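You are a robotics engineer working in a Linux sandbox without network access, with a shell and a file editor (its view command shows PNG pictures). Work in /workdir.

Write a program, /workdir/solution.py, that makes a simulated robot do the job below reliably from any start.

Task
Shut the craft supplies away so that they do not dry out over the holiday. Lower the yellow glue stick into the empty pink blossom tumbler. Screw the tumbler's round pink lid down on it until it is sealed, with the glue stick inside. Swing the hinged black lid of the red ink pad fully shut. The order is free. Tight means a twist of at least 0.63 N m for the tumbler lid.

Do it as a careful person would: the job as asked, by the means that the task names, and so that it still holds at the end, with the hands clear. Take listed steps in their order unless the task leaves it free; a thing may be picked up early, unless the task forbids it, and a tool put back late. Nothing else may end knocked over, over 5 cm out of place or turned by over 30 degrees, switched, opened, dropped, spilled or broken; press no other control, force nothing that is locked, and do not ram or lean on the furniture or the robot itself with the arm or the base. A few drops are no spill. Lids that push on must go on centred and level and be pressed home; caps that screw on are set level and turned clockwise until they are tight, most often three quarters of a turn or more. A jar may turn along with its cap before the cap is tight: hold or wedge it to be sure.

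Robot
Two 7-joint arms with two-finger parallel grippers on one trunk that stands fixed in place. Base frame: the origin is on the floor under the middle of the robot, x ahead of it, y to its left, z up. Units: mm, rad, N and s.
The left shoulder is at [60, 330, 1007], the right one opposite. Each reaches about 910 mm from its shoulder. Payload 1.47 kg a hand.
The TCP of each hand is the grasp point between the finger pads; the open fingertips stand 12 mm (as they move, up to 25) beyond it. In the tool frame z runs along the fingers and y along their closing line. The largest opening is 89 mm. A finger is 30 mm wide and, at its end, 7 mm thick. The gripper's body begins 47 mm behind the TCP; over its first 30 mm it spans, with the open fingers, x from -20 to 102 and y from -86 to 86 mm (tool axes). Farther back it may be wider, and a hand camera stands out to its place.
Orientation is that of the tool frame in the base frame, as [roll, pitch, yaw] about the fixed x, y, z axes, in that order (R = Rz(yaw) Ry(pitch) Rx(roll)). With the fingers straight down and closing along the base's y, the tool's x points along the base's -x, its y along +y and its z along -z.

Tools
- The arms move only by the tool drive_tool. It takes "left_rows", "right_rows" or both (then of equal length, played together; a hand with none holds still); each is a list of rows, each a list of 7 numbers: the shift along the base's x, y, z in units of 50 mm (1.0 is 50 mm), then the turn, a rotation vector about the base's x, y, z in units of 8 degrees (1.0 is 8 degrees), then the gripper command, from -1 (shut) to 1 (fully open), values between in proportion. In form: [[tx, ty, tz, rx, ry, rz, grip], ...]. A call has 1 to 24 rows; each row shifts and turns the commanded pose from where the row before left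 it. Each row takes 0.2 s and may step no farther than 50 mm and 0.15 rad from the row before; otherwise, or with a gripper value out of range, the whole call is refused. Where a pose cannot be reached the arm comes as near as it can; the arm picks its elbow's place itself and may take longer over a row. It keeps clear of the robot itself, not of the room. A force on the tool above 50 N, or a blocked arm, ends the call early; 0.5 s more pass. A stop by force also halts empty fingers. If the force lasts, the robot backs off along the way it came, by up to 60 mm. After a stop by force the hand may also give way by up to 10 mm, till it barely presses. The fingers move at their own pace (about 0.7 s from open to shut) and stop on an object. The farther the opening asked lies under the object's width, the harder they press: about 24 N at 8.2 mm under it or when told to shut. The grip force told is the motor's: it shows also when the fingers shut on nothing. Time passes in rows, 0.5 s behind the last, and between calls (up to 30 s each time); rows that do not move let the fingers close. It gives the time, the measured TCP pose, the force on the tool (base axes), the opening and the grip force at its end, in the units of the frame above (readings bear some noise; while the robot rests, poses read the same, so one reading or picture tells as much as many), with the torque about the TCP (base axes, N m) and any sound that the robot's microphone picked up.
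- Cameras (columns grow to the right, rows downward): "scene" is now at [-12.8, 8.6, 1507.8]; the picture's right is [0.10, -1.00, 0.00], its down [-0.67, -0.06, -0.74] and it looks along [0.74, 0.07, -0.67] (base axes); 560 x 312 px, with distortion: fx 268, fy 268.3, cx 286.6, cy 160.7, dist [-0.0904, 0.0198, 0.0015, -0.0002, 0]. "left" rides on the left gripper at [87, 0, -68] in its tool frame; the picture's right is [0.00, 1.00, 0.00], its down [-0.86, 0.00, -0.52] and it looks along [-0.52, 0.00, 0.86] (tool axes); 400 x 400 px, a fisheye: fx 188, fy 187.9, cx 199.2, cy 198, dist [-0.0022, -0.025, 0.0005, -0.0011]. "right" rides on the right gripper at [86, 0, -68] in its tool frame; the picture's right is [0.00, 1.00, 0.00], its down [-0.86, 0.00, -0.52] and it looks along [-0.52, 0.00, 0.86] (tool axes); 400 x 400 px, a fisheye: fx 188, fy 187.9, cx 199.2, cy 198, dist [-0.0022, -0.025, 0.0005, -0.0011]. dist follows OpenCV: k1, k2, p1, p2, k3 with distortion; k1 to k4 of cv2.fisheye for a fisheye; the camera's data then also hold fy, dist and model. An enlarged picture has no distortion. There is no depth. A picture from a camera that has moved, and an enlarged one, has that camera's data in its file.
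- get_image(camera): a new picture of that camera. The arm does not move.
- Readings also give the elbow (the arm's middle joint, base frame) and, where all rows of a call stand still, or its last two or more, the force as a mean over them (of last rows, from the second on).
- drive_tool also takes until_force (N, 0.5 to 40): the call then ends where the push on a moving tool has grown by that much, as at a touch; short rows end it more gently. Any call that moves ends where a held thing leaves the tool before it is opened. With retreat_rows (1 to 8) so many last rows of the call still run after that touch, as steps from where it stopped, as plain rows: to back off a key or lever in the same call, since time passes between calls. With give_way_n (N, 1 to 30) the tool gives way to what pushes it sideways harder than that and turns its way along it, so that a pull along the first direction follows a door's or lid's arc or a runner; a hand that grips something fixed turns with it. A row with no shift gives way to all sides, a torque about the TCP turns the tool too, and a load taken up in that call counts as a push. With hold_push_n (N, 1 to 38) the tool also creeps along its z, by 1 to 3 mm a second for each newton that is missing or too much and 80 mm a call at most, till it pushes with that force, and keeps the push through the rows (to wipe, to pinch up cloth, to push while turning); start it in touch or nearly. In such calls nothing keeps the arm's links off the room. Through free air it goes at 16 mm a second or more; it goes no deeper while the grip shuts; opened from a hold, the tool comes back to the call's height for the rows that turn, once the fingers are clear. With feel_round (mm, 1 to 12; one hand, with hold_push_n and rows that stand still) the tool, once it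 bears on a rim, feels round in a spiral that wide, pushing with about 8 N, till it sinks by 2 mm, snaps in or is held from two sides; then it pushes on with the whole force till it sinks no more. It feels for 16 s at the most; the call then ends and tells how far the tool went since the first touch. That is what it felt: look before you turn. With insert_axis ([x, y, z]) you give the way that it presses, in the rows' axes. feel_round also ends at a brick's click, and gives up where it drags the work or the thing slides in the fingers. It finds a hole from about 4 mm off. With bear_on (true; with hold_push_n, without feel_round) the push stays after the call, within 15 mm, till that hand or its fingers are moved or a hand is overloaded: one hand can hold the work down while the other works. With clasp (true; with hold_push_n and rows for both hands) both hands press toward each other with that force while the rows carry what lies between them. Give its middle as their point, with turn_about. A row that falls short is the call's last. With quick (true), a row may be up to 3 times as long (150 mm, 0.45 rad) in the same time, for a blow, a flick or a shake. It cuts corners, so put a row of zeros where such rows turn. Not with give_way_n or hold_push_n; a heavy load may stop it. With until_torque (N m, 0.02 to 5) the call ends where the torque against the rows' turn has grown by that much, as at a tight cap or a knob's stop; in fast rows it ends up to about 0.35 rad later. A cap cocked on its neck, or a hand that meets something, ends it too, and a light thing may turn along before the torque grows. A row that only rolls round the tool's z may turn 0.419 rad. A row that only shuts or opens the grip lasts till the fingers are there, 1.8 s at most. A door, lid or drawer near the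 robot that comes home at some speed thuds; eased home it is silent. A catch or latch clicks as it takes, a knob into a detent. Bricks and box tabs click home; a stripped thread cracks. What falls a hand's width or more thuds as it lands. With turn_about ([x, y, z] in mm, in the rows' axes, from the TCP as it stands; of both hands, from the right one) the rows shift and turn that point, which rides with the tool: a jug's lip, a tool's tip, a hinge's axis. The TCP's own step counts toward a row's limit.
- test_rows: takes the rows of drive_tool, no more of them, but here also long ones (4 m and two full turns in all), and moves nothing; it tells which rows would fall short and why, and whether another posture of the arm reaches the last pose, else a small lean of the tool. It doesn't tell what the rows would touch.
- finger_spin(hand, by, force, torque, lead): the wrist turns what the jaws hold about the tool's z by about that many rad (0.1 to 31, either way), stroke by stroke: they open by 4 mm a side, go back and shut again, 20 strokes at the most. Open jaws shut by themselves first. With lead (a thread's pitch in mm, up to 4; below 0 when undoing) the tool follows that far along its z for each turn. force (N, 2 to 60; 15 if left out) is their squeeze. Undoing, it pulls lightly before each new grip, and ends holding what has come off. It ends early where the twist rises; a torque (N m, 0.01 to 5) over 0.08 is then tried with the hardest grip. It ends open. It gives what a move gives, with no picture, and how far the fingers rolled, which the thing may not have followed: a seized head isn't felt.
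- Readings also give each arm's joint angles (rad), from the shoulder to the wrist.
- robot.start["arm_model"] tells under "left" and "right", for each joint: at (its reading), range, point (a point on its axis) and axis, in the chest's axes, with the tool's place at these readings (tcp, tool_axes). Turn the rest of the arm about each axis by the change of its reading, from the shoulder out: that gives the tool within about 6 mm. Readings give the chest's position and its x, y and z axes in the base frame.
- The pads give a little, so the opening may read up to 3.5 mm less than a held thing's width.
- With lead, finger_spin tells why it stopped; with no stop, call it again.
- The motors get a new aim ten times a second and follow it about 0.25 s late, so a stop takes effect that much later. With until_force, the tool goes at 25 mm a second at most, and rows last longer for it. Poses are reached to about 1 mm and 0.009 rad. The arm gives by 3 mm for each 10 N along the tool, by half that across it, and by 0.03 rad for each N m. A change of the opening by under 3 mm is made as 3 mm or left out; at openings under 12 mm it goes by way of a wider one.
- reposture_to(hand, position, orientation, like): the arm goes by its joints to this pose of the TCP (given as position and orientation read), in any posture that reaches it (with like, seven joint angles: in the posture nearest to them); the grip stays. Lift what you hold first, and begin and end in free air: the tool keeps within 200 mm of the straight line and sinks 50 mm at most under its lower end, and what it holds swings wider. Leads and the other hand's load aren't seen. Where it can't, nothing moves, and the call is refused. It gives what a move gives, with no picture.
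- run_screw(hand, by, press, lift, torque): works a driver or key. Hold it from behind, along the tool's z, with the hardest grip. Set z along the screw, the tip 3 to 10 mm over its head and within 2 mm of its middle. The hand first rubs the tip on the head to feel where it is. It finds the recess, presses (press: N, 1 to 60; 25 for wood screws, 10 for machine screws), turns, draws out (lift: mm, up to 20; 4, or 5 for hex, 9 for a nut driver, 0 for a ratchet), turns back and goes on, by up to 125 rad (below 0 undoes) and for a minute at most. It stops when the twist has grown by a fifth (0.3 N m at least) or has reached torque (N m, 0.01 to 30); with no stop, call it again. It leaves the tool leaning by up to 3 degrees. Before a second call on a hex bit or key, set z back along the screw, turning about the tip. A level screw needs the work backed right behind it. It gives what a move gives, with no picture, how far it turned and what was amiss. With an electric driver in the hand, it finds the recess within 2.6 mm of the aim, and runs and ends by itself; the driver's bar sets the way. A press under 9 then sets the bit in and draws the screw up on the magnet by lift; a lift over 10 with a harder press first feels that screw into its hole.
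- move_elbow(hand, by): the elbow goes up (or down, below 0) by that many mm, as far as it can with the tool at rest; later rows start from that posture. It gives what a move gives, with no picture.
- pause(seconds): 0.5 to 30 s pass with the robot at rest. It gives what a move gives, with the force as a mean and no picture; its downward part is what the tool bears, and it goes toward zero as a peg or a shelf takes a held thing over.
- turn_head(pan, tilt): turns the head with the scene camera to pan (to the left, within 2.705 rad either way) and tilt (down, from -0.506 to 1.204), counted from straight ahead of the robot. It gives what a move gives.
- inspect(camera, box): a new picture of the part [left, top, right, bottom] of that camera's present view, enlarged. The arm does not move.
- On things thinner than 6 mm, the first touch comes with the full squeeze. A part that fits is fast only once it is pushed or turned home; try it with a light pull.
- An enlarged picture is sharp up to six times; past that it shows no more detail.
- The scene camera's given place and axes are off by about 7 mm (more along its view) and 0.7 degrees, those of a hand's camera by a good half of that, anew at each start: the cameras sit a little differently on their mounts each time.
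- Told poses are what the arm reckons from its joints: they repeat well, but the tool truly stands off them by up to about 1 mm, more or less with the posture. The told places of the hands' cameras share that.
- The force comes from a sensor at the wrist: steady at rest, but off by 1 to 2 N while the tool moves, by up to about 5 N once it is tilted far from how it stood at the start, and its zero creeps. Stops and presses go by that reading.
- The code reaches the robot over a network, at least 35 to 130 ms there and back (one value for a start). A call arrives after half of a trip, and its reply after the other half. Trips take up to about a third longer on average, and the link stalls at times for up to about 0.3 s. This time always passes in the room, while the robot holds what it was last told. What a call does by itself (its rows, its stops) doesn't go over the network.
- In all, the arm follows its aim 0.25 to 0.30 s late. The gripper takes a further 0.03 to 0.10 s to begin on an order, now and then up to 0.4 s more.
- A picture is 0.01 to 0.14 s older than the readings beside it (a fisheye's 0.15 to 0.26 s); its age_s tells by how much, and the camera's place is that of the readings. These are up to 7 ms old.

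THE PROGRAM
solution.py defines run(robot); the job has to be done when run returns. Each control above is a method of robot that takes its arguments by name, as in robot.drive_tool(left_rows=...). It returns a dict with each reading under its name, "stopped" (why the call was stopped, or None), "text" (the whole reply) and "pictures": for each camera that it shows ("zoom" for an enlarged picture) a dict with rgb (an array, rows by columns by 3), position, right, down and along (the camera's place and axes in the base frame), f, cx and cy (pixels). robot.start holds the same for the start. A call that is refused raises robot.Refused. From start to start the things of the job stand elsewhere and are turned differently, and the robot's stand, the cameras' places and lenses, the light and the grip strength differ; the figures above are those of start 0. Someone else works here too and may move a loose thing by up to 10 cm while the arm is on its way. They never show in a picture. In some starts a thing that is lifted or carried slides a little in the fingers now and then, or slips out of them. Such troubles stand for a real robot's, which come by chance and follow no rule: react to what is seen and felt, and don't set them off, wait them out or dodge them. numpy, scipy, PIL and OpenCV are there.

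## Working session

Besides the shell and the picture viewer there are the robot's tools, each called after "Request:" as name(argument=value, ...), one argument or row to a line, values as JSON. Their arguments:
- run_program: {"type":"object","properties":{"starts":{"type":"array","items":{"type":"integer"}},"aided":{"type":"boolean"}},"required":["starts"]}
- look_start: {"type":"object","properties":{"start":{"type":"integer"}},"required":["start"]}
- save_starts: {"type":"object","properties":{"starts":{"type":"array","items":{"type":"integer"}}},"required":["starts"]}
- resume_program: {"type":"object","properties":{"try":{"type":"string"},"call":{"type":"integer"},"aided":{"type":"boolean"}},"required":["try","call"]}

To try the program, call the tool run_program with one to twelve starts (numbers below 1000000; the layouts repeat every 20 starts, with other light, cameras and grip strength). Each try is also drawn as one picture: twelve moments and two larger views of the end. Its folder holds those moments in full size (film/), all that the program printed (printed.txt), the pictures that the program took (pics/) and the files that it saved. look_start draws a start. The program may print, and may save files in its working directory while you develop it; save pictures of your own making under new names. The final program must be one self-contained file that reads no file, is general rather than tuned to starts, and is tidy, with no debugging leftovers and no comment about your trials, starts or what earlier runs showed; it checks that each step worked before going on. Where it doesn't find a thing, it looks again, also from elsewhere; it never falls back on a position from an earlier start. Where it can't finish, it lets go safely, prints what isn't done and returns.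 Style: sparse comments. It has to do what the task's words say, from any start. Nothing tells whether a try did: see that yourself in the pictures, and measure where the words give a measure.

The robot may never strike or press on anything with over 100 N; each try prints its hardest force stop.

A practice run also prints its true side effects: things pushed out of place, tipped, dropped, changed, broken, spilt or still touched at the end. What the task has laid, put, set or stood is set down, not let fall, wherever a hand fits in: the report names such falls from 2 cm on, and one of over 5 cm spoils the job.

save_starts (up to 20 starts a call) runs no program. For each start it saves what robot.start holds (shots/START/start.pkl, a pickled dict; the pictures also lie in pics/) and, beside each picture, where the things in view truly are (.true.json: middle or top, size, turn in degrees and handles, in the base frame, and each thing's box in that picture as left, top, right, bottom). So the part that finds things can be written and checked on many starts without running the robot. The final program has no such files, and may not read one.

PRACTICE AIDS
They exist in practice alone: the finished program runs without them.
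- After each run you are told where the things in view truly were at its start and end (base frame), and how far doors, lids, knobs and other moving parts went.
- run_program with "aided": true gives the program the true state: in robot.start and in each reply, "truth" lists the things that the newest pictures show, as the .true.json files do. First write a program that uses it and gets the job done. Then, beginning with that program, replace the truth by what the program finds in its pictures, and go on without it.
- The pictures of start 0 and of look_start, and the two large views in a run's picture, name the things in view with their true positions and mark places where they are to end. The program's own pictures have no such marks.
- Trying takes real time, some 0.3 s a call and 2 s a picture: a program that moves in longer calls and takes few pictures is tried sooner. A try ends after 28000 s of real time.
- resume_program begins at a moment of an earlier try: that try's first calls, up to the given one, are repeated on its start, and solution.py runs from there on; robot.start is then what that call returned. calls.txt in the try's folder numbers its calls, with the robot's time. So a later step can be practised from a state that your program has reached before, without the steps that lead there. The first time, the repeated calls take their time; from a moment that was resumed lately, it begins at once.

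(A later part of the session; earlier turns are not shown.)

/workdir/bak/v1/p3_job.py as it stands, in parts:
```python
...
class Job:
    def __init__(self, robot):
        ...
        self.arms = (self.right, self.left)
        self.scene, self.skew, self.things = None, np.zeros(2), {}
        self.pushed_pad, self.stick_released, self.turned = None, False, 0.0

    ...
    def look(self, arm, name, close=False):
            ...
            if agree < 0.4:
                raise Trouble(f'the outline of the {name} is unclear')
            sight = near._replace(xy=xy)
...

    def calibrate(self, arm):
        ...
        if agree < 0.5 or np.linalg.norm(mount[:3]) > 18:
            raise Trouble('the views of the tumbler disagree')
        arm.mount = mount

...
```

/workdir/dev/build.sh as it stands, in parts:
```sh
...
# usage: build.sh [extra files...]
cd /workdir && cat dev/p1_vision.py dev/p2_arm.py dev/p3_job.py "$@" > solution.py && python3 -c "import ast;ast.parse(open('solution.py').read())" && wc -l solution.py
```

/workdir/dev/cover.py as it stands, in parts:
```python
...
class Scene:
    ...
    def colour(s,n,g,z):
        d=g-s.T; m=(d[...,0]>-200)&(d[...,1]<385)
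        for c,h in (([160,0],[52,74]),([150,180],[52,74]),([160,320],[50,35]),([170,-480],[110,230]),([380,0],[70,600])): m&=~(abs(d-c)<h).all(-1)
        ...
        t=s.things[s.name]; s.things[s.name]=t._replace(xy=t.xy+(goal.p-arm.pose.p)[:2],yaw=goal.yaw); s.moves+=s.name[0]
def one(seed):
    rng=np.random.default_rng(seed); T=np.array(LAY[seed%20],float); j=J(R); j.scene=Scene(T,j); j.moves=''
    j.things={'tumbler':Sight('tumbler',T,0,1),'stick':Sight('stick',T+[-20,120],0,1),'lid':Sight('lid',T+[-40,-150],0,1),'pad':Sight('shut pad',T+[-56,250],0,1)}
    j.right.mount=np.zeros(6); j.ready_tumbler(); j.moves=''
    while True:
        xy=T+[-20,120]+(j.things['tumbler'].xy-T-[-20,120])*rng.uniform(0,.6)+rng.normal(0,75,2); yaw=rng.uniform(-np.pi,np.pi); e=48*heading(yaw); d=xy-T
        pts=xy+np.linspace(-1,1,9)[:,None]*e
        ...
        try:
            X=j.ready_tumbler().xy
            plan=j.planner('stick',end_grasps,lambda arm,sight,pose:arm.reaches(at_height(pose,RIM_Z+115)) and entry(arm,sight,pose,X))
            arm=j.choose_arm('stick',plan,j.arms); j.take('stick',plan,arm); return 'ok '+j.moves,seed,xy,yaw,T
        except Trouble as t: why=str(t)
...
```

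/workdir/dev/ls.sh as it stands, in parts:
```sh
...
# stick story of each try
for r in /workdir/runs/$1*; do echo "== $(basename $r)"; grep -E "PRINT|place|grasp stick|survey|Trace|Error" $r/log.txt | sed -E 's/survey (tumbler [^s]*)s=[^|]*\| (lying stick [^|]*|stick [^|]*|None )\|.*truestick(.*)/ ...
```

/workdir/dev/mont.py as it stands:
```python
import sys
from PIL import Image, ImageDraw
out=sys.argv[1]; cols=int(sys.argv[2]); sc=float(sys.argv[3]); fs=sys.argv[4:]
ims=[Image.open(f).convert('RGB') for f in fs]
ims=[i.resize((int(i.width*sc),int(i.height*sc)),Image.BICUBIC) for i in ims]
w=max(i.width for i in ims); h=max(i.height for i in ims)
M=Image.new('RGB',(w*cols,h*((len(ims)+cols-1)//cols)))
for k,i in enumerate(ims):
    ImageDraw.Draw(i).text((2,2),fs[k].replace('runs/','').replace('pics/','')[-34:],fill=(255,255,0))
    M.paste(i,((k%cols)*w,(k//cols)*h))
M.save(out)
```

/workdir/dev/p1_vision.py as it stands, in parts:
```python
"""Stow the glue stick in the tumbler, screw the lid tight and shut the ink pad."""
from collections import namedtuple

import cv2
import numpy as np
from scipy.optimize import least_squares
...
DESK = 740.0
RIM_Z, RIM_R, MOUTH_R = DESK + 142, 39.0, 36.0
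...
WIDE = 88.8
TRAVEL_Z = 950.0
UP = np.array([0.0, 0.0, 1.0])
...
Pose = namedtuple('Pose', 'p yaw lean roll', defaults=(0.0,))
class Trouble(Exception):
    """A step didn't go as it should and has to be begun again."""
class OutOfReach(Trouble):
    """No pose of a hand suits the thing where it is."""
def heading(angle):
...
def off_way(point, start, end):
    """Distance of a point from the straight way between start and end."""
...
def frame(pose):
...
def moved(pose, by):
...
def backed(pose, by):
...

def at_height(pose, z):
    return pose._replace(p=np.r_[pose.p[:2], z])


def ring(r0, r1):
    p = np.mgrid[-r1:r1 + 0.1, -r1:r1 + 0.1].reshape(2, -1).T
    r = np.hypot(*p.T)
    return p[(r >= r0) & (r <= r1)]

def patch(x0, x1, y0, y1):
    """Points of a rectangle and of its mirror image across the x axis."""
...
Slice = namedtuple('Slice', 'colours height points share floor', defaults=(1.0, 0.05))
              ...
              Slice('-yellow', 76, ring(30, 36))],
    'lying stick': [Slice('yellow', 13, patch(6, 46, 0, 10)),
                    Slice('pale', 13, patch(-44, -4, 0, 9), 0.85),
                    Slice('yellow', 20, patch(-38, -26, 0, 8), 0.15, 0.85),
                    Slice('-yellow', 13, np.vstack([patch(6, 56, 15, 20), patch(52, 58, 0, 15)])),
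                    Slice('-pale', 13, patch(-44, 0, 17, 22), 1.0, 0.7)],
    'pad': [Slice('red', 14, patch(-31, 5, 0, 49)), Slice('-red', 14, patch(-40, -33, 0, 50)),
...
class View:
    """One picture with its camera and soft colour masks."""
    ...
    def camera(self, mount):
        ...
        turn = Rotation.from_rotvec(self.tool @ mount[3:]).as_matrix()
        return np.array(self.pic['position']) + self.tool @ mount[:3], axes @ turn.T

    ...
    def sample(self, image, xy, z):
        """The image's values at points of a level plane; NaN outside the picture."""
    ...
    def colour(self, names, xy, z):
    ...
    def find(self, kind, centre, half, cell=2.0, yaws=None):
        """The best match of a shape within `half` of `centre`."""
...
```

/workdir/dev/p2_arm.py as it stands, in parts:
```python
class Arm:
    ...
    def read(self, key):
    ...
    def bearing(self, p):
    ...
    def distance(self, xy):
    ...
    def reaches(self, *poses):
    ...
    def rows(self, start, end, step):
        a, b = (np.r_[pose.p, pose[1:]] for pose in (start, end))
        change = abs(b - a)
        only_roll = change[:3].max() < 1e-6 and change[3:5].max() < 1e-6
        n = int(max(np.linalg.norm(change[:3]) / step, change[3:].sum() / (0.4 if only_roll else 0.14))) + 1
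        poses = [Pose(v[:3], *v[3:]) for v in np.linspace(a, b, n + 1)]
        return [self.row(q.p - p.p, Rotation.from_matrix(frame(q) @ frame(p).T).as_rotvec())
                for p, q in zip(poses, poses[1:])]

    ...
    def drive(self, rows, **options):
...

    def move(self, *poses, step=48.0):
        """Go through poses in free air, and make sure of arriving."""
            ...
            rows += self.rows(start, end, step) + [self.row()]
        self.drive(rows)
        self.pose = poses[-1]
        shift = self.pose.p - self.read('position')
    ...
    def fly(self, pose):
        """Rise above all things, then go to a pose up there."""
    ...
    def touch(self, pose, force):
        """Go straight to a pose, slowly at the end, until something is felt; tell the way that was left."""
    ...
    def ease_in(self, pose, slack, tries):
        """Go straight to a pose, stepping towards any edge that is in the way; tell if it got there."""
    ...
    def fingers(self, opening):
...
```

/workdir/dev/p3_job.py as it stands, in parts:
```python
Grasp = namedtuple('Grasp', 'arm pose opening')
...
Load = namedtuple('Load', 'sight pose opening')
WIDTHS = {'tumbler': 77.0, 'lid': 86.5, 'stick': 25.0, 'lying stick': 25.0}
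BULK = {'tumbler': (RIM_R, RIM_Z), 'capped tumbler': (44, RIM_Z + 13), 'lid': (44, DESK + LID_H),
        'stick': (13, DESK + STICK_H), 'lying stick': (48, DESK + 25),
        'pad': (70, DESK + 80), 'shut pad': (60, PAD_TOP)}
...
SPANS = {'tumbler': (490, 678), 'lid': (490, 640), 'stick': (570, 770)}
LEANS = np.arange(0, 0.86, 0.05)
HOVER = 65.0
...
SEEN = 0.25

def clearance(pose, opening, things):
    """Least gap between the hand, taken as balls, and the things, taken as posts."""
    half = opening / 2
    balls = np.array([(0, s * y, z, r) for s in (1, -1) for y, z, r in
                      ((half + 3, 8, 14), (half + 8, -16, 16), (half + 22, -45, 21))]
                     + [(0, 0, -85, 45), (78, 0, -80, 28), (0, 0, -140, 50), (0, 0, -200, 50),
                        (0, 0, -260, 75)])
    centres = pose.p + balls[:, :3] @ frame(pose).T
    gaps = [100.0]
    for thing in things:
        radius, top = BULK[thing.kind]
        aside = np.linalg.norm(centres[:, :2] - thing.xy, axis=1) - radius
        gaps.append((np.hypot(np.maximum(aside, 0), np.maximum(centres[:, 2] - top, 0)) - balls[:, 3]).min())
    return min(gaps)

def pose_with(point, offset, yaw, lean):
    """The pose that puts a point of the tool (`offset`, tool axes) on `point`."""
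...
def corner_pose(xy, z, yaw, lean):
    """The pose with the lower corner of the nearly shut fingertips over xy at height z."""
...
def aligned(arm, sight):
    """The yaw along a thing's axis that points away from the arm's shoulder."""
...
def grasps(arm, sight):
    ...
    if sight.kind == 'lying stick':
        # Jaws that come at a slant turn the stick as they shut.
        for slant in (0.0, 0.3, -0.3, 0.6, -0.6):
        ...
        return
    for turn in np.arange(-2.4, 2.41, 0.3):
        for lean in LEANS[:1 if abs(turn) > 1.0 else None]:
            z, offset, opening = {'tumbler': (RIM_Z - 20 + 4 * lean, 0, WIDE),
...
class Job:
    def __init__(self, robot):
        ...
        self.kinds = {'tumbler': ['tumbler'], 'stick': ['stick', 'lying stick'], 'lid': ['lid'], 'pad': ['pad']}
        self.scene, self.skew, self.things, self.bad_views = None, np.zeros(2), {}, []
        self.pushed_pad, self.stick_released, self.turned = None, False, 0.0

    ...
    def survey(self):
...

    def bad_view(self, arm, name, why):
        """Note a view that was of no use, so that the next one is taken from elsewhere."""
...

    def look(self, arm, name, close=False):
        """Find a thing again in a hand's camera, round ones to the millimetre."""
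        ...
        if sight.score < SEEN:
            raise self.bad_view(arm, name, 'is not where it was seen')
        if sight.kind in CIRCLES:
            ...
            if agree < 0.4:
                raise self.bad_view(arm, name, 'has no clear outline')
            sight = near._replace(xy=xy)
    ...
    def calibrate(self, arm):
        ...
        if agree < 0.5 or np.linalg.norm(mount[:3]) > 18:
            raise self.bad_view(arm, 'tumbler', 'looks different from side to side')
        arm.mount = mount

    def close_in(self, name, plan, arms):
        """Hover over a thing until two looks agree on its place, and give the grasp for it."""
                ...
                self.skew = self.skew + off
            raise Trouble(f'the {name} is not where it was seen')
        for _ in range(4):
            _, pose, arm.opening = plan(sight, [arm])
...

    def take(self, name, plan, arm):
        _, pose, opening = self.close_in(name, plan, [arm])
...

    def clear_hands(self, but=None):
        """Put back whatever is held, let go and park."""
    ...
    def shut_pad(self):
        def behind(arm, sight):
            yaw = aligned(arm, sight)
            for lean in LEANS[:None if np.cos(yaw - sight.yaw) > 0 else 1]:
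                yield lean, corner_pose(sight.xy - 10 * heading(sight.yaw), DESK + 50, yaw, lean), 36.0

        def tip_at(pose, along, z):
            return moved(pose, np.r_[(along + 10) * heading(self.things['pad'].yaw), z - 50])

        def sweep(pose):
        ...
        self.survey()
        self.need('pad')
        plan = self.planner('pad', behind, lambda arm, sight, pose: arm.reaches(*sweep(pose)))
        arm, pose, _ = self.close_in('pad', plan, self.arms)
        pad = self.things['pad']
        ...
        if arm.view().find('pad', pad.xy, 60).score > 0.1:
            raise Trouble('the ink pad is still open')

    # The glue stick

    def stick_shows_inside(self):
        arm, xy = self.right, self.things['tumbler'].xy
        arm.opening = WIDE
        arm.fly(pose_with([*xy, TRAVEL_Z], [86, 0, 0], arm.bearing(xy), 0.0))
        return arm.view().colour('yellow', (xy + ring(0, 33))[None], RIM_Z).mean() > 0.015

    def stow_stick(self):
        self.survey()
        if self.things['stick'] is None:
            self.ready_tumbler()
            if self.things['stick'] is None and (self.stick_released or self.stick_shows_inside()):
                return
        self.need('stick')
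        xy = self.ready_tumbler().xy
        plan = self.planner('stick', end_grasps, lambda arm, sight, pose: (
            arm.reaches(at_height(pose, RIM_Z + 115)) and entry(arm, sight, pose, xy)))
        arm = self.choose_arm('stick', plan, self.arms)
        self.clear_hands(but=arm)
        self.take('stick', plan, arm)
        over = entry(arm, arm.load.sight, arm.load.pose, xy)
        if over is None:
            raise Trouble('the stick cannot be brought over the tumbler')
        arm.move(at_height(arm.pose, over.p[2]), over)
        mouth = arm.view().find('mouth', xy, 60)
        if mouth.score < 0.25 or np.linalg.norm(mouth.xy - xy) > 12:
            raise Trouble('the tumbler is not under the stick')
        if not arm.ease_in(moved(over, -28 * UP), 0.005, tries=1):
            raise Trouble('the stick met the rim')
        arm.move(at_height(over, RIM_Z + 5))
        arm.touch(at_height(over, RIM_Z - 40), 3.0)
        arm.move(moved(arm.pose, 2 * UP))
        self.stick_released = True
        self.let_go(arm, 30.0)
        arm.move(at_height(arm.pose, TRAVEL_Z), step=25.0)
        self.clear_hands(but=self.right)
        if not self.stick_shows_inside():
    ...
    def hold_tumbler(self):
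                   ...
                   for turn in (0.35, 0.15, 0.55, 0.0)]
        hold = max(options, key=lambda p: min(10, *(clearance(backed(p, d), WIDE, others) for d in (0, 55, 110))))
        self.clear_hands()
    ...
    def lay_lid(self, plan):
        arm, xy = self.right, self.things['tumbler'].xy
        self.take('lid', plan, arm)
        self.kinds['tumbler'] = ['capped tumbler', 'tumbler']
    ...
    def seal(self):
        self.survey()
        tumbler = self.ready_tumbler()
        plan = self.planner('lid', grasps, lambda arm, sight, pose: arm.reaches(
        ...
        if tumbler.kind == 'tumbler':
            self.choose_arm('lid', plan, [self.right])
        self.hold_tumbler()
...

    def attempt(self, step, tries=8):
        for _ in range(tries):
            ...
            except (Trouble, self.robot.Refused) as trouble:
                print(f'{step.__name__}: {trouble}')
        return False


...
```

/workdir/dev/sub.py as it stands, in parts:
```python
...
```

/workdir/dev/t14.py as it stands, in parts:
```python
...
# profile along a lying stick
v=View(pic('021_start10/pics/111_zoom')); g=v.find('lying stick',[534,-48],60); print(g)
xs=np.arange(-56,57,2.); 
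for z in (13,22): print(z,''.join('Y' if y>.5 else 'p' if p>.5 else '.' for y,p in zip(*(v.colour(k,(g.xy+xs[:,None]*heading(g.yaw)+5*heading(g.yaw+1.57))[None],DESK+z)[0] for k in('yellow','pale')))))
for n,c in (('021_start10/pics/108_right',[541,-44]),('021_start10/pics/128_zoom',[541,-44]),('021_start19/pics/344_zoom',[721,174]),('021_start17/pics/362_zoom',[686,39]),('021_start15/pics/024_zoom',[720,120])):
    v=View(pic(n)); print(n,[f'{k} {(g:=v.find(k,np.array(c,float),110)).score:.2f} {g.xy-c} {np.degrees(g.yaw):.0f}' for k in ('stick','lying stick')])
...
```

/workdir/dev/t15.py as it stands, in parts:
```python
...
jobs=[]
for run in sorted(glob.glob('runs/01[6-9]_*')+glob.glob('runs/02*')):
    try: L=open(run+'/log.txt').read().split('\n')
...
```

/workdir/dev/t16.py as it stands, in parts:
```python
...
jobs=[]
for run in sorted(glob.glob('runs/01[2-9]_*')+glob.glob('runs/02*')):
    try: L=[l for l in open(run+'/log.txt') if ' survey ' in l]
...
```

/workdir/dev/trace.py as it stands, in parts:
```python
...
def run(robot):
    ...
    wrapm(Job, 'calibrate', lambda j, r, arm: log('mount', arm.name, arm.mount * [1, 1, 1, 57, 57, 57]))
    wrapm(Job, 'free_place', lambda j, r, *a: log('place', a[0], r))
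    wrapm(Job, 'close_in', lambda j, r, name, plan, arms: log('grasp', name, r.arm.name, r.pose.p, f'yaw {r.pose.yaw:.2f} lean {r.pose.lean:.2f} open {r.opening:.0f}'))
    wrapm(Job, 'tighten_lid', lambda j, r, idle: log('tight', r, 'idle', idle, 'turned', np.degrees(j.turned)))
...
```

```bash
cd /workdir; P=runs/029_start0/pics; python3 dev/mont.py pics/a.png 4 1.0 $P/141_zoom.png $P/143_zoom.png $P/182_right.png $P/188_right.png
cat > dev/t17.py <<'E'
import sys, glob, json, re; sys.path.insert(0,'dev')
from p1_vision import *; from data import *
# top-down views of the mouth: share of yellow / pale / bright inside
rows=[]
for run in sorted(glob.glob('runs/01[6-9]_*')+glob.glob('runs/02*')):
    for f in sorted(glob.glob(run+'/pics/*right.json')):
        if 'true' in f: continue
        d=json.load(open(f)); p=np.array(d['position'])
        if abs(p[2]-1018)>3 or p[0]<450: continue
        v=View(pic('/workdir/'+f[:-5])); g=v.find('mouth',p[:2],8)
        if g.score<.5: continue
        pts=(g.xy+ring(0,30))[None]
        rows.append((round(float(v.colour('yellow',pts,RIM_Z).mean()),3),round(float(v.colour('pale',pts,RIM_Z).mean()),3),round(float(v.colour('-dim',pts,RIM_Z).mean()),3),f[5:-11]))
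for r in sorted(rows)[:16]: print(r)
print(len(rows))
E
python3 dev/t17.py
```

```text
(0.0, 0.021, 0.0, '021_start16/pics/294')
(0.0, 0.022, 0.0, '021_start16/pics/200')
(0.0, 0.023, 0.0, '021_start16/pics/123')
(0.0, 0.027, 0.0, '029_start17/pics/387')
(0.0, 0.029, 0.0, '029_start17/pics/155')
(0.0, 0.029, 0.0, '029_start17/pics/190')
(0.0, 0.029, 0.0, '029_start17/pics/322')
(0.0, 0.03, 0.0, '021_start17/pics/085')
(0.0, 0.03, 0.0, '021_start17/pics/142')
(0.0, 0.03, 0.0, '029_start17/pics/088')
(0.0, 0.031, 0.0, '021_start17/pics/168')
(0.0, 0.031, 0.0, '029_start17/pics/224')
(0.0, 0.032, 0.0, '021_start17/pics/113')
(0.0, 0.032, 0.0, '029_start17/pics/256')
(0.0, 0.032, 0.0, '029_start17/pics/290')
(0.0, 0.032, 0.0, '029_start17/pics/355')
47
```

View /workdir/pics/a.png

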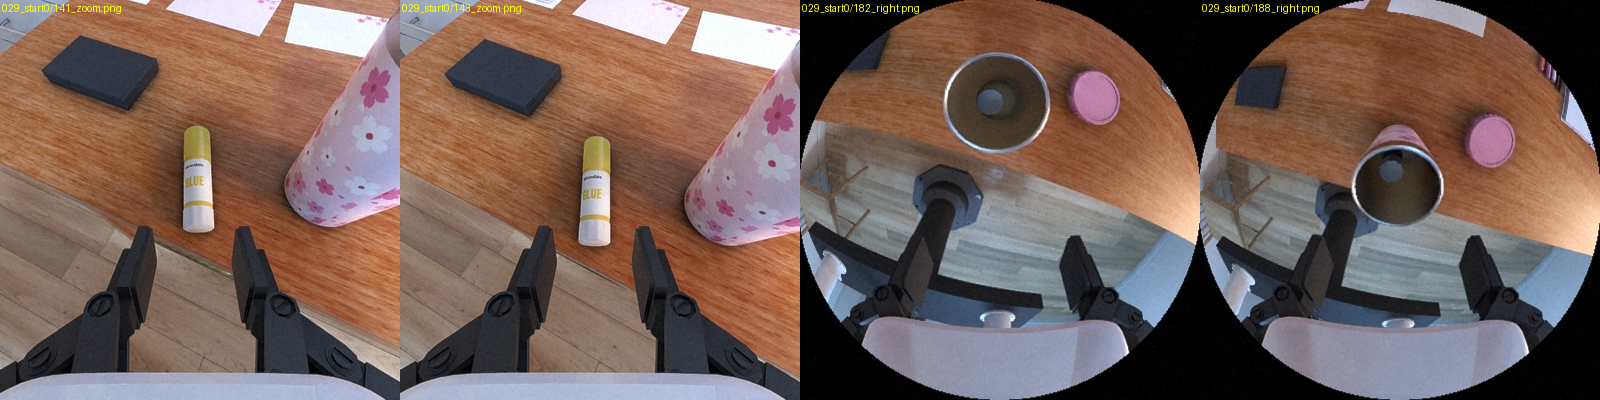

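```bash
cd /workdir; python3 - <<'E'
s=open('dev/t17.py').read()
s=s.replace("round(float(v.colour('pale',pts,RIM_Z).mean()),3),round(float(v.colour('-dim',pts,RIM_Z).mean()),3)","round(float(np.nanmean(b:=v.sample(v.blue,pts,RIM_Z))),2),round(float(np.percentile(b,10)),2),round(float((b<-.15).mean()),2)")
s=s.replace("for r in sorted(rows)[:16]: print(r)","rows.sort(key=lambda r:-r[1]); seen=set()\nfor r in rows:\n    k=(r[4].split('/')[0],r[0]>0)\n    if k not in seen: print(r); seen.add(k)")
open('dev/t17.py','w').write(s)
E
python3 dev/t17.py
cat > dev/t18.py <<'E'
import sys; sys.path.insert(0,'dev')
from p1_vision import *; from data import *
for n,t,yaw in (('029_start0/pics/141_zoom',(650,-12),26),('029_start0/pics/143_zoom',(650,-12),26),('021_start10/pics/111_zoom',(541,-44),-140),('021_start10/pics/108_right',(541,-44),-140)):
    v=View(pic(n)); t=np.array(t,float); g=v.find('lying stick',t,60); h=heading(np.radians(yaw)); xs=np.arange(-70,71,2.)
    c=t+((g.xy-t)@heading(np.radians(yaw+90)))*heading(np.radians(yaw+90))
    print(n,round((g.xy-t)@h,1))
    for z in (13,24): print(z,''.join('Y' if y>.5 else 'p' if p>.5 else '.' for y,p in zip(*(v.colour(k,(c+xs[:,None]*h)[None],DESK+z)[0] for k in('yellow','pale')))))
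print('  ',''.join('|' if abs(x) in (0,48) else ' ' for x in xs))
E
python3 dev/t18.py
```

```text
(0.0, 0.18, 0.13, 0.0, '021_start17/pics/113')
(0.0, 0.17, 0.13, 0.0, '021_start16/pics/123')
(0.0, 0.17, 0.12, 0.0, '029_start17/pics/088')
(0.0, 0.15, 0.11, 0.0, '021_start19/pics/066')
(0.119, -0.04, -0.32, 0.23, '020_start6/pics/114')
(0.029, -0.1, -0.21, 0.48, '021_start3/pics/222')
(0.131, -0.16, -0.42, 0.37, '020_start12/pics/092')
(0.182, -0.17, -0.3, 0.67, '020_start7/pics/070')
(0.001, -0.18, -0.28, 0.76, '029_start0/pics/182')
(0.142, -0.2, -0.32, 0.77, '020_start13/pics/094')
(0.104, -0.23, -0.35, 0.73, '017_start0/pics/081')
(0.172, -0.23, -0.33, 0.81, '020_start9/pics/067')
(0.076, -0.25, -0.34, 0.82, '018_start1/pics/117')
(0.097, -0.25, -0.32, 0.93, '020_start8/pics/140')
(0.1, -0.26, -0.31, 0.97, '020_start11/pics/122')
(0.1, -0.26, -0.32, 0.95, '029_start11/pics/153')
(0.102, -0.32, -0.4, 1.0, '018_start2/pics/094')
47
029_start0/pics/141_zoom 2.7
13 .........ppppppppppp.Yppppppp.YYY.pppppppppYYYYYYYYYYYYYYYYYYY.........
24 .......pppppppppppYYpppppp.YYY.pppppppp.YYYYYYYYYYYYYYYYY..............
029_start0/pics/143_zoom 5.3
13 .........pppppppppppYYppppppp.YYY.pppppppp.YYYYYYYYYYYYYYYYYYY.........
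24 ........ppppppppppYYpppppppYYY.pppppppp.YYYYYYYYYYYYYYYYYY.............
021_start10/pics/111_zoom 2.0
13 .........pppppppppppY.ppppppppppppppppppppp............................
24 ........ppppppppppY.pppppppppppppppppppp........p......................
021_start10/pics/108_right 3.3
13 ........ppppppppppp.ppppppppppppppppppppp.YYYYYYYYYYYYYYYYY............
24 ........pppppppppp.pppppppppppppppppppp.YYYYYYYYYYYYYYYYY..............
              |                       |                       |           
```

```bash
cd /workdir; cp -r dev bak/dev2; python3 - <<'E'
import sys; sys.path.insert(0,'dev')
from sub import sub
sub('dev/p1_vision.py',[
("""    'lying stick': [Slice('yellow', 13, patch(6, 46, 0, 10)),
                    Slice('pale', 13, patch(-44, -4, 0, 9), 0.85),
                    Slice('yellow', 20, patch(-38, -26, 0, 8), 0.15, 0.85),
                    Slice('-yellow', 13, np.vstack([patch(6, 56, 15, 20), patch(52, 58, 0, 15)])),
""","""    'lying stick': [Slice('yellow', 17, patch(12, 48, 0, 10)),
                    Slice('pale', 17, patch(-46, 8, 0, 9), 0.9),
                    Slice('yellow', 20, patch(-38, -22, 0, 8), 0.1, 0.85),
                    Slice('-yellow', 17, np.vstack([patch(6, 56, 15, 20), patch(52, 58, 0, 15)])),
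"""),
("""def at_height(pose, z):
    return pose._replace(p=np.r_[pose.p[:2], z])
""","""def at_height(pose, z):
    return pose._replace(p=np.r_[pose.p[:2], z])


def between(start, end, steps):
    a, b = (np.r_[pose.p, pose[1:]] for pose in (start, end))
    return [Pose(v[:3], *v[3:]) for v in np.linspace(a, b, steps + 1)]
""")])
sub('dev/p2_arm.py',[
("""        a, b = (np.r_[pose.p, pose[1:]] for pose in (start, end))
        change = abs(b - a)
        only_roll = change[:3].max() < 1e-6 and change[3:5].max() < 1e-6
        n = int(max(np.linalg.norm(change[:3]) / step, change[3:].sum() / (0.4 if only_roll else 0.14))) + 1
        poses = [Pose(v[:3], *v[3:]) for v in np.linspace(a, b, n + 1)]
""","""        length, turns = np.linalg.norm(end.p - start.p), abs(np.subtract(end[1:], start[1:]))
        only_roll = length + turns[:2].sum() < 1e-6
        poses = between(start, end, int(max(length / step, turns.sum() / (0.4 if only_roll else 0.14))) + 1)
"""),
("def move(self, *poses, step=48.0):","def move(self, *poses, step=48.0, **options):"),
("        self.drive(rows)\n","        self.drive(rows, **options)\n"),
])
s=open('dev/p3_job.py').read()
def cut(a,b,new):
    global s
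    i=s.index(a); j=s.index(b,i); s=s[:i]+new+s[j:]
cut("    balls = np.array(","    centres =","""    balls = np.array([(0, s * y, z, r) for s in (1, -1) for y, z, r in
                      ((half + 3, 8, 14), (half + 8, -16, 16), (62, -60, 24), (25, -100, 40))]
                     + [(78, 0, -80, 28), (0, 0, -150, 56), (0, 0, -200, 56), (0, 0, -260, 75)])
""")
cut("        # Jaws that come at a slant","    for turn in np.arange(-2.4, 2.41, 0.3):\n        for lean in LEANS[:1","""        yaw = aligned(arm, sight)
        # Jaws that come at a slant turn the stick as they shut.
        for slant, nearer, lean in product((0.0, 0.3, -0.3, 0.6, -0.6), (0, 28), np.arange(0, 1.11, 0.1)):
            pose = corner_pose(sight.xy - nearer * heading(yaw), DESK + 3, yaw + slant, lean)
            yield lean + abs(slant) + 0.01 * nearer, pose, 46 + 55 * abs(slant)
        return
""")
cut("    def bad_view(","    def look(","")
cut("    def close_in(","    def clear_hands(",'''    def close_in(self, name, plan, arm):
        """Hover over a thing until two looks agree on its place, and give the grasp for it."""
        rough = self.things[name]
        _, pose, arm.opening = plan(rough, [arm])
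        self.trying = [(arm, pose)]
        arm.fly(at_height(backed(pose, HOVER), TRAVEL_Z))
        sight = self.look(arm, name)
        off = sight.xy - rough.xy
        if sight.kind == rough.kind != 'lying stick' and np.linalg.norm(off) > 22:
            if np.linalg.norm(self.skew + off) < 45:
                self.skew = self.skew + off
            raise Trouble(f'the {name} is not where it was seen')
        for _ in range(4):
            _, pose, arm.opening = plan(sight, [arm])
            hover = backed(pose, HOVER)
            if abs(hover.yaw - arm.pose.yaw) + abs(hover.lean - arm.pose.lean) > 0.15:
                arm.fly(at_height(hover, TRAVEL_Z))
            arm.move(at_height(hover, max(arm.pose.p[2], hover.p[2])), hover, until_force=10.0)
            if name == 'tumbler' and arm.mount is None:
                self.calibrate(arm)
            last, sight = sight, self.look(arm, name, close=name != 'pad')
            if sight.kind != last.kind:
                arm.move(at_height(hover, TRAVEL_Z))
            elif np.linalg.norm(sight.xy - last.xy) < (7 if name == 'stick' else 4):
                return Grasp(arm, moved(pose, np.r_[sight.xy - last.xy, 0]), arm.opening)
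        raise Trouble(f'the {name} does not stay in one place')

    # Handling

    def planner(self, name, ways=grasps, then=lambda arm, sight, pose: True, others=None):
        """Chooses the clearest grasp after which the work can go on, as `then` tells."""
        def plan(sight, arms):
            best, least = None, np.inf
            for arm in arms:
                for cost, pose, opening in ways(arm, sight):
                    failures = sum(a is arm and alike(p, pose) for a, p in self.failed)
                    cost += 0.2 * failures + 0.02 * arm.side + 0.15 * (arm.mount is None and name in ('tumbler', 'lid'))
                    hover = backed(pose, HOVER)
                    if cost < least and failures < 3 and arm.reaches(pose, at_height(hover, TRAVEL_Z)):
                        gap = clearance([pose, hover], opening, others or self.others(name))
                        cost += 0.03 * max(0, 20 - gap)
                        if gap > 0 and cost < least and then(arm, sight, pose):
                            best, least = Grasp(arm, pose, opening), cost
            if best is None:
                raise OutOfReach(f'no hand can get at the {name}')
            return best
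        return plan

    def approach(self, name, plan, arms):
        """Close in on a thing with the best arm, the other one out of the way."""
        arm = plan(self.need(name), arms).arm
        self.clear_hands(but=arm)
        return self.close_in(name, plan, arm)

    def take(self, name, grasp):
        arm, pose, opening = grasp
        sight = self.things[name]
        arm.move(backed(pose, 45))
        if not arm.ease_in(pose, 2.5, tries=6 if name == 'lid' else 1):
            raise Trouble(f'the fingers met the {name} too early')
        if abs(arm.fingers(0.0) - WIDTHS[sight.kind]) > 4:
            arm.fingers(opening)
            raise Trouble(f'the {name} is not between the fingers')
        arm.load = Load(sight, arm.pose._replace(p=arm.read('position')), opening)
        self.trying = []

    @staticmethod
    def let_go(arm, opening):
        arm.fingers(opening)
        arm.load = None

    def set_down(self, arm, pose):
        """Carry the held thing level to above `pose`, lower it on to the desk and open."""
        arm.move(at_height(pose, arm.pose.p[2]), step=20.0)
        if not arm.touch(moved(pose, -10 * UP), 3.0):
            raise Trouble('there is nothing to set the thing down on')
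        self.let_go(arm, arm.load.opening)

    def free_places(self, name, misfit):
        """Bare places on the desk with a free way from a thing to them, the best first."""
        thing = self.things[name]
        radius, top = BULK[thing.kind]
        grid = np.moveaxis(np.mgrid[300:960:5.0, -450:450:5.0], 0, -1)
        bare = self.scene.colour('wood', grid, DESK)
        hidden = (thing.xy - self.scene.place[:2]) * (top - DESK) / (self.scene.place[2] - top)
        bare[off_way(grid, thing.xy, thing.xy + hidden) < radius + 20] = 1
        # The desk's front shows below its edge, so the patch reaches further towards the robot.
        side = int(radius + 10) // 5
        bare = cv2.blur(bare, (2 * side + 1, 2 * side + 11), anchor=(side, side + 10))
        grid, bare = grid[::3, ::3], bare[::3, ::3]
        cost = np.linalg.norm(grid - thing.xy, axis=-1) + 10 * misfit(grid) + 4000 * np.maximum(0.98 - bare, 0)
        for other in self.others(name):
            if BULK[other.kind][1] > DESK + SKIM[name] - 5:
                room = min(radius + BULK[other.kind][0] + 15, np.linalg.norm(other.xy - thing.xy))
                cost += 30 * np.maximum(room - off_way(other.xy, thing.xy, grid), 0)
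        return grid[bare > 0.9][cost[bare > 0.9].argsort()[:40]]

    def awkward(self, name, arm, xy, spare):
        """By how many mm a thing at xy is too far, too near or too crowded for an arm to work on."""
        bounds = [(arm.distance(xy), *SPANS[name])]
        if name == 'tumbler':
            bounds.append((self.left.distance(xy), 540, 830))
        # A lying stick is taken from low down, so the way to it has to be free too.
        wrist = xy + (0.5 if name == 'stick' else 0) * (arm.shoulder[:2] - xy)
        bounds += [(off_way(t.xy, wrist, xy), BULK[t.kind][0] + (75 if name == 'tumbler' else 95), np.inf)
                   for t in self.others(name)]
        return sum(np.maximum(np.maximum(low - d, d - high) + spare, 0) for d, low, high in bounds)

    def shift(self, name, misfit, worker=None):
        """Carry a thing just above the desk to a place that fits; turn a lying stick towards `worker`."""
        def goal(sight, pose):
            turn = worker.bearing(place) - pose.yaw if sight.kind == 'lying stick' else 0.0
            offset = Rotation.from_rotvec(turn * UP).apply(pose.p - np.r_[sight.xy, 0])
            return Pose(np.r_[place, 0] + offset, pose.yaw + turn, pose.lean)

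        def carried(arm, sight, pose):
            way = [moved(p, SKIM[name] * UP) for p in between(pose, goal(sight, pose), 8)]
            return arm.reaches(*way) and clearance(way + [goal(sight, pose)], 46.0, self.others(name)) > 0

        for place in self.free_places(name, misfit):
            try:
                grasp = self.approach(name, self.planner(name, grasps, carried), self.arms)
            except OutOfReach:
                continue
            self.take(name, grasp)
            grasp.arm.move(moved(grasp.pose, SKIM[name] * UP))
            self.set_down(grasp.arm, goal(self.things[name], grasp.pose))
            return True
        return False

    def make_room(self, name):
        """Shift the tumbler out of the way of the hand that is to take a thing."""
        low = [t for t in self.others(name) if t is not self.things['tumbler']]
        _, pose, _ = self.planner(name, others=low)(self.things[name], self.arms)
        wrist = backed(pose, 330).p[:2]
        self.shift('tumbler', lambda xy: np.maximum(160 - off_way(xy, wrist, pose.p[:2]), 0) + self.too_far(xy, 16))

    def too_far(self, xy, spare):
        """By how many mm the tumbler at xy is too far for either hand to put the stick in."""
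        return np.maximum(np.minimum(self.right.distance(xy), self.left.distance(xy)) - OVER_REACH + spare, 0)

    def get_at(self, name, plan, arms):
        """The grasp for a thing; where there is none, shift the thing or the tumbler and begin again."""
        try:
            return self.approach(name, plan, arms)
        except OutOfReach:
            workers = [arm for arm in arms if arm.distance(self.things['tumbler'].xy) < OVER_REACH + 8]
        misfits = {arm: partial(self.awkward, name, arm, spare=16) for arm in workers}
        ranked = sorted(workers, key=lambda arm: min(misfits[arm](self.free_places(name, misfits[arm])), default=1e3))
        if not any(self.shift(name, misfits[arm], arm) for arm in ranked):
            self.make_room(name)
        raise Trouble(f'room had to be made for taking the {name}')

    def ready_tumbler(self, misfit):
        """Have the tumbler where it fits the work, and measure it there."""
        for spare in (0, -8):
            tumbler = self.need('tumbler')
            if tumbler.kind == 'tumbler' and misfit(tumbler.xy, spare) > 0:
                self.shift('tumbler', lambda xy: misfit(xy, 16))
                self.survey()
                self.need('tumbler')
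            elif spare:
                return tumbler
            self.measure_tumbler()
        return self.things['tumbler']

    def measure_tumbler(self):
        def over(arm, sight):
            for turn, lean in product((0.0, 0.6, -0.6), LEANS):
                yield lean + 0.2 * abs(turn), Pose(np.r_[sight.xy, RIM_Z - 8], arm.bearing(sight.xy) + turn, lean), WIDE

        self.close_in('tumbler', self.planner('tumbler', over), self.right)
        self.trying = []
        return self.things['tumbler']

''')
cut("    def stick_shows_inside(self):","        mouth = arm.view().find('mouth', xy, 60)",'''    def stick_shows_inside(self):
        """Look straight down into the tumbler, whose steel lining the stick tints yellow."""
        arm, xy = self.right, self.things['tumbler'].xy
        poses = [pose_with([*xy, TRAVEL_Z + 68], [86, 0, -68], arm.bearing(xy), lean) for lean in LEANS[:10]]
        arm.opening = WIDE
        arm.fly(next(filter(arm.reaches, poses), poses[-1]))
        view = arm.view()
        mouth = view.find('mouth', xy, 20)
        if mouth.score < SEEN:
            raise Trouble('the tumbler is not where it was seen')
        return (view.sample(view.blue, (mouth.xy + ring(0, 30))[None], RIM_Z) < -0.05).mean() > 0.1

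    def stow_stick(self):
        self.survey()
        if self.things['stick'] is None:
            self.need('tumbler')
            self.measure_tumbler()
            if self.stick_shows_inside():
                return
        standing = self.need('stick').kind == 'stick'
        xy = self.ready_tumbler(self.unhandy if standing else self.too_far).xy
        plan = self.planner('stick', end_grasps, lambda arm, sight, pose: (
            arm.reaches(at_height(pose, RIM_Z + 115)) and entry(arm, sight, pose, xy)))
        arm, _, _ = grasp = self.get_at('stick', plan, self.arms)
        self.take('stick', grasp)
        over = entry(arm, arm.load.sight, arm.load.pose, xy)
        if over is None:
            raise Trouble('the stick cannot be brought over the tumbler')
        way = [at_height(arm.pose, over.p[2]), over]
        if not arm.reaches(*between(*way, 8)):
            # The hand turns nearer to the shoulder.
            turned = moved(over, np.r_[min(630 - arm.distance(xy), 0) * heading(arm.bearing(xy)), 0])
            way[1:1] = [way[0]._replace(p=turned.p), turned]
        arm.move(*way)
''')
open('dev/p3_job.py','w').write(s)
sub('dev/p3_job.py',[
("def clearance(pose, opening, things):","def clearance(poses, opening, things):"),
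("    centres = pose.p + balls[:, :3] @ frame(pose).T\n","    centres = np.array([pose.p + balls[:, :3] @ frame(pose).T for pose in poses])\n"),
("centres[:, :2] - thing.xy, axis=1)","centres[..., :2] - thing.xy, axis=-1)"),("centres[:, 2] - top","centres[..., 2] - top"),
("def pose_with(point,","""def alike(a, b):
    return np.linalg.norm(a.p - b.p) < 25 and abs(a.yaw - b.yaw) + 3 * abs(a.lean - b.lean) < 0.5


def pose_with(point,"""),
("LEANS = np","""# How high each thing is carried to another place on the desk.
SKIM = {'tumbler': 18.0, 'lid': 32.0, 'stick': 32.0}
OVER_REACH = 700.0
LEANS = np"""),
("self.scene, self.skew, self.things, self.bad_views = None, np.zeros(2), {}, []","self.scene, self.skew, self.things = None, np.zeros(2), {}\n        self.trying, self.failed = [], []"),
("self.pushed_pad, self.stick_released, self.turned = None, False, 0.0","self.pushed_pad, self.turned = None, 0.0"),
("        self.stick_released = True\n",""),
("self.bad_view(arm, name, 'is not where it was seen')","Trouble(f'the {name} is not where it was seen')"),
("self.bad_view(arm, name, 'has no clear outline')","Trouble(f'the outline of the {name} is unclear')"),
("self.bad_view(arm, 'tumbler', 'looks different from side to side')","Trouble('the views of the tumbler disagree')"),
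("self.close_in('pad', plan, self.arms)","self.approach('pad', plan, self.arms)"),
("        self.need('pad')\n",""),
("""            raise Trouble('the ink pad is still open')
""","""            raise Trouble('the ink pad is still open')
        self.trying = []
"""),
("    def too_far(self, xy, spare):","""    def unhandy(self, xy, spare):
        return self.awkward('tumbler', self.right, xy, spare)

    def too_far(self, xy, spare):"""),
("min(10, *(clearance(backed(p, d), WIDE, others) for d in (0, 55, 110)))","min(10, clearance([p, backed(p, 55), backed(p, 110)], WIDE, others))"),
("self.take('lid', plan, arm)","self.take('lid', self.close_in('lid', plan, arm))"),
("tumbler = self.ready_tumbler()","tumbler = self.ready_tumbler(self.unhandy)"),
("self.choose_arm('lid', plan, [self.right])","self.get_at('lid', plan, [self.right])\n            self.trying = []"),
("def attempt(self, step, tries=8):","def attempt(self, step, tries=12):"),
("""{trouble}')
""","""{trouble}')
                self.failed, self.trying = self.failed + self.trying, []
"""),
])
sub('dev/p1_vision.py',[("from collections import namedtuple\n","from collections import namedtuple\nfrom functools import partial\nfrom itertools import product\n")])
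sub('dev/trace.py',[("    wrapm(Job, 'free_place', lambda j, r, *a: log('place', a[0], r))\n","    wrapm(Job, 'set_down', lambda j, r, arm, pose: log('place', arm.name, pose.p))\n"),("name, plan, arms: log('grasp'","name, plan, arm: log('grasp'")])
s=open('dev/cover.py').read()
s=s.replace("d[...,0]>-200","d[...,0]>-255")
i=s.index('    def take(s'); j=s.index('def one(')
s=s[:i]+'''    def close_in(s,name,plan,arm): arm.move=lambda *a,**k:None; return plan(s.things[name],[arm])
    def take(s,name,g): g.arm.pose=g.pose; s.name=name
    def set_down(s,arm,goal):
        t=s.things[s.name]; d=goal.yaw-arm.pose.yaw; xy=goal.p[:2]+Rotation.from_rotvec(d*UP).apply(np.r_[t.xy-arm.pose.p[:2],0])[:2]+s.rng.normal(0,1 if s.name=='tumbler' else 5,2)
        s.things[s.name]=t._replace(xy=xy,yaw=goal.yaw); s.moves+=s.name[0]
'''+s[j:]
s=s.replace("j.right.mount=np.zeros(6); j.ready_tumbler();","j.rng=rng; j.right.mount=np.zeros(6); j.ready_tumbler(j.unhandy);").replace("X=j.ready_tumbler().xy","X=j.ready_tumbler(j.too_far).xy").replace("arm=j.choose_arm('stick',plan,j.arms); j.take('stick',plan,arm); ","j.get_at('stick',plan,j.arms); ").replace("range(4):","range(5):").replace("rng.normal(0,75,2)","rng.normal([25,0],80,2)")
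open('dev/cover.py','w').write(s)
E
python3 dev/t18.py | grep pics; time python3 dev/cover.py 400
```

```text
029_start0/pics/141_zoom 0.9
029_start0/pics/143_zoom 0.9
021_start10/pics/111_zoom -2.3
021_start10/pics/108_right -2.3
[('ok ', 163), ('ok s', 132), ('room had to be sssss', 34), ('ok t', 32), ('ok ss', 20), ('ok ts', 7), ('no hand can ge ', 6), ('ok sss', 3), ('room had to be ttttt', 2), ('ok ssss', 1)]
room had to be sssss 7 [619. -47.] T [ 690. -150.] end [563. -62.] rel [-71. 103.] 116
room had to be sssss 27 [766.  -3.] T [ 690. -150.] end [561. -61.] rel [ 76. 147.] -64
room had to be sssss 38 [612. -43.] T [ 590. -150.] end [612. -48.] rel [ 22. 107.] -166
room had to be sssss 47 [631. -67.] T [ 690. -150.] end [577. -57.] rel [-59.  83.] 105
room had to be ttttt 60 [879. -67.] T [ 676. -107.] end [879. -67.] rel [89. 33.] -65
room had to be sssss 67 [770. -32.] T [ 690. -150.] end [579. -60.] rel [ 80. 118.] -52
room had to be sssss 70 [569.  65.] T [ 640. -100.] end [519.  -2.] rel [-71. 165.] 167
room had to be sssss 71 [738.  51.] T [660. -59.] end [647.  54.] rel [-52. 101.] -164
room had to be sssss 88 [737.  80.] T [614.  29.] end [760. 102.] rel [-3. 30.] -136
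no hand can ge  106 [918. 100.] T [661. -60.] end [918. 100.] rel [228. 150.] -130
room had to be sssss 108 [697. 186.] T [618.  30.] end [592. 148.] rel [-43. 136.] 43
room had to be sssss 116 [756.  23.] T [ 640. -100.] end [529.   1.] rel [116. 123.] 17
room had to be sssss 118 [645. -88.] T [ 590. -150.] end [617. -42.] rel [55. 62.] -102
room had to be sssss 127 [549.   2.] T [ 690. -150.] end [568. -56.] rel [-141.  152.] 148
room had to be sssss 136 [680.  34.] T [ 640. -100.] end [518.   2.] rel [ 40. 134.] -125
room had to be sssss 138 [ 678. -122.] T [ 590. -150.] end [639. -32.] rel [88. 28.] -119
room had to be sssss 167 [707.  10.] T [ 690. -150.] end [561. -60.] rel [ 17. 160.] 110
room had to be sssss 183 [679.  83.] T [640. -50.] end [495. -79.] rel [ 39. 133.] -151
room had to be sssss 187 [852. -40.] T [ 690. -150.] end [576. -64.] rel [162. 110.] -71
room had to be sssss 205 [806. 105.] T [ 640. -100.] end [516.  10.] rel [166. 205.] -111
room had to be sssss 210 [610.  13.] T [ 640. -100.] end [519.   3.] rel [-30. 113.] 42
no hand can ge  232 [919.  12.] T [ 676. -104.] end [919.  12.] rel [179. 112.] -108
room had to be sssss 245 [672. 126.] T [ 640. -100.] end [525.  -2.] rel [ 32. 226.] -139
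room had to be sssss 247 [747. -49.] T [ 690. -150.] end [562. -50.] rel [ 57. 101.] 92
real	1m5.031s
user	2m3.598s
sys	0m0.048s
```

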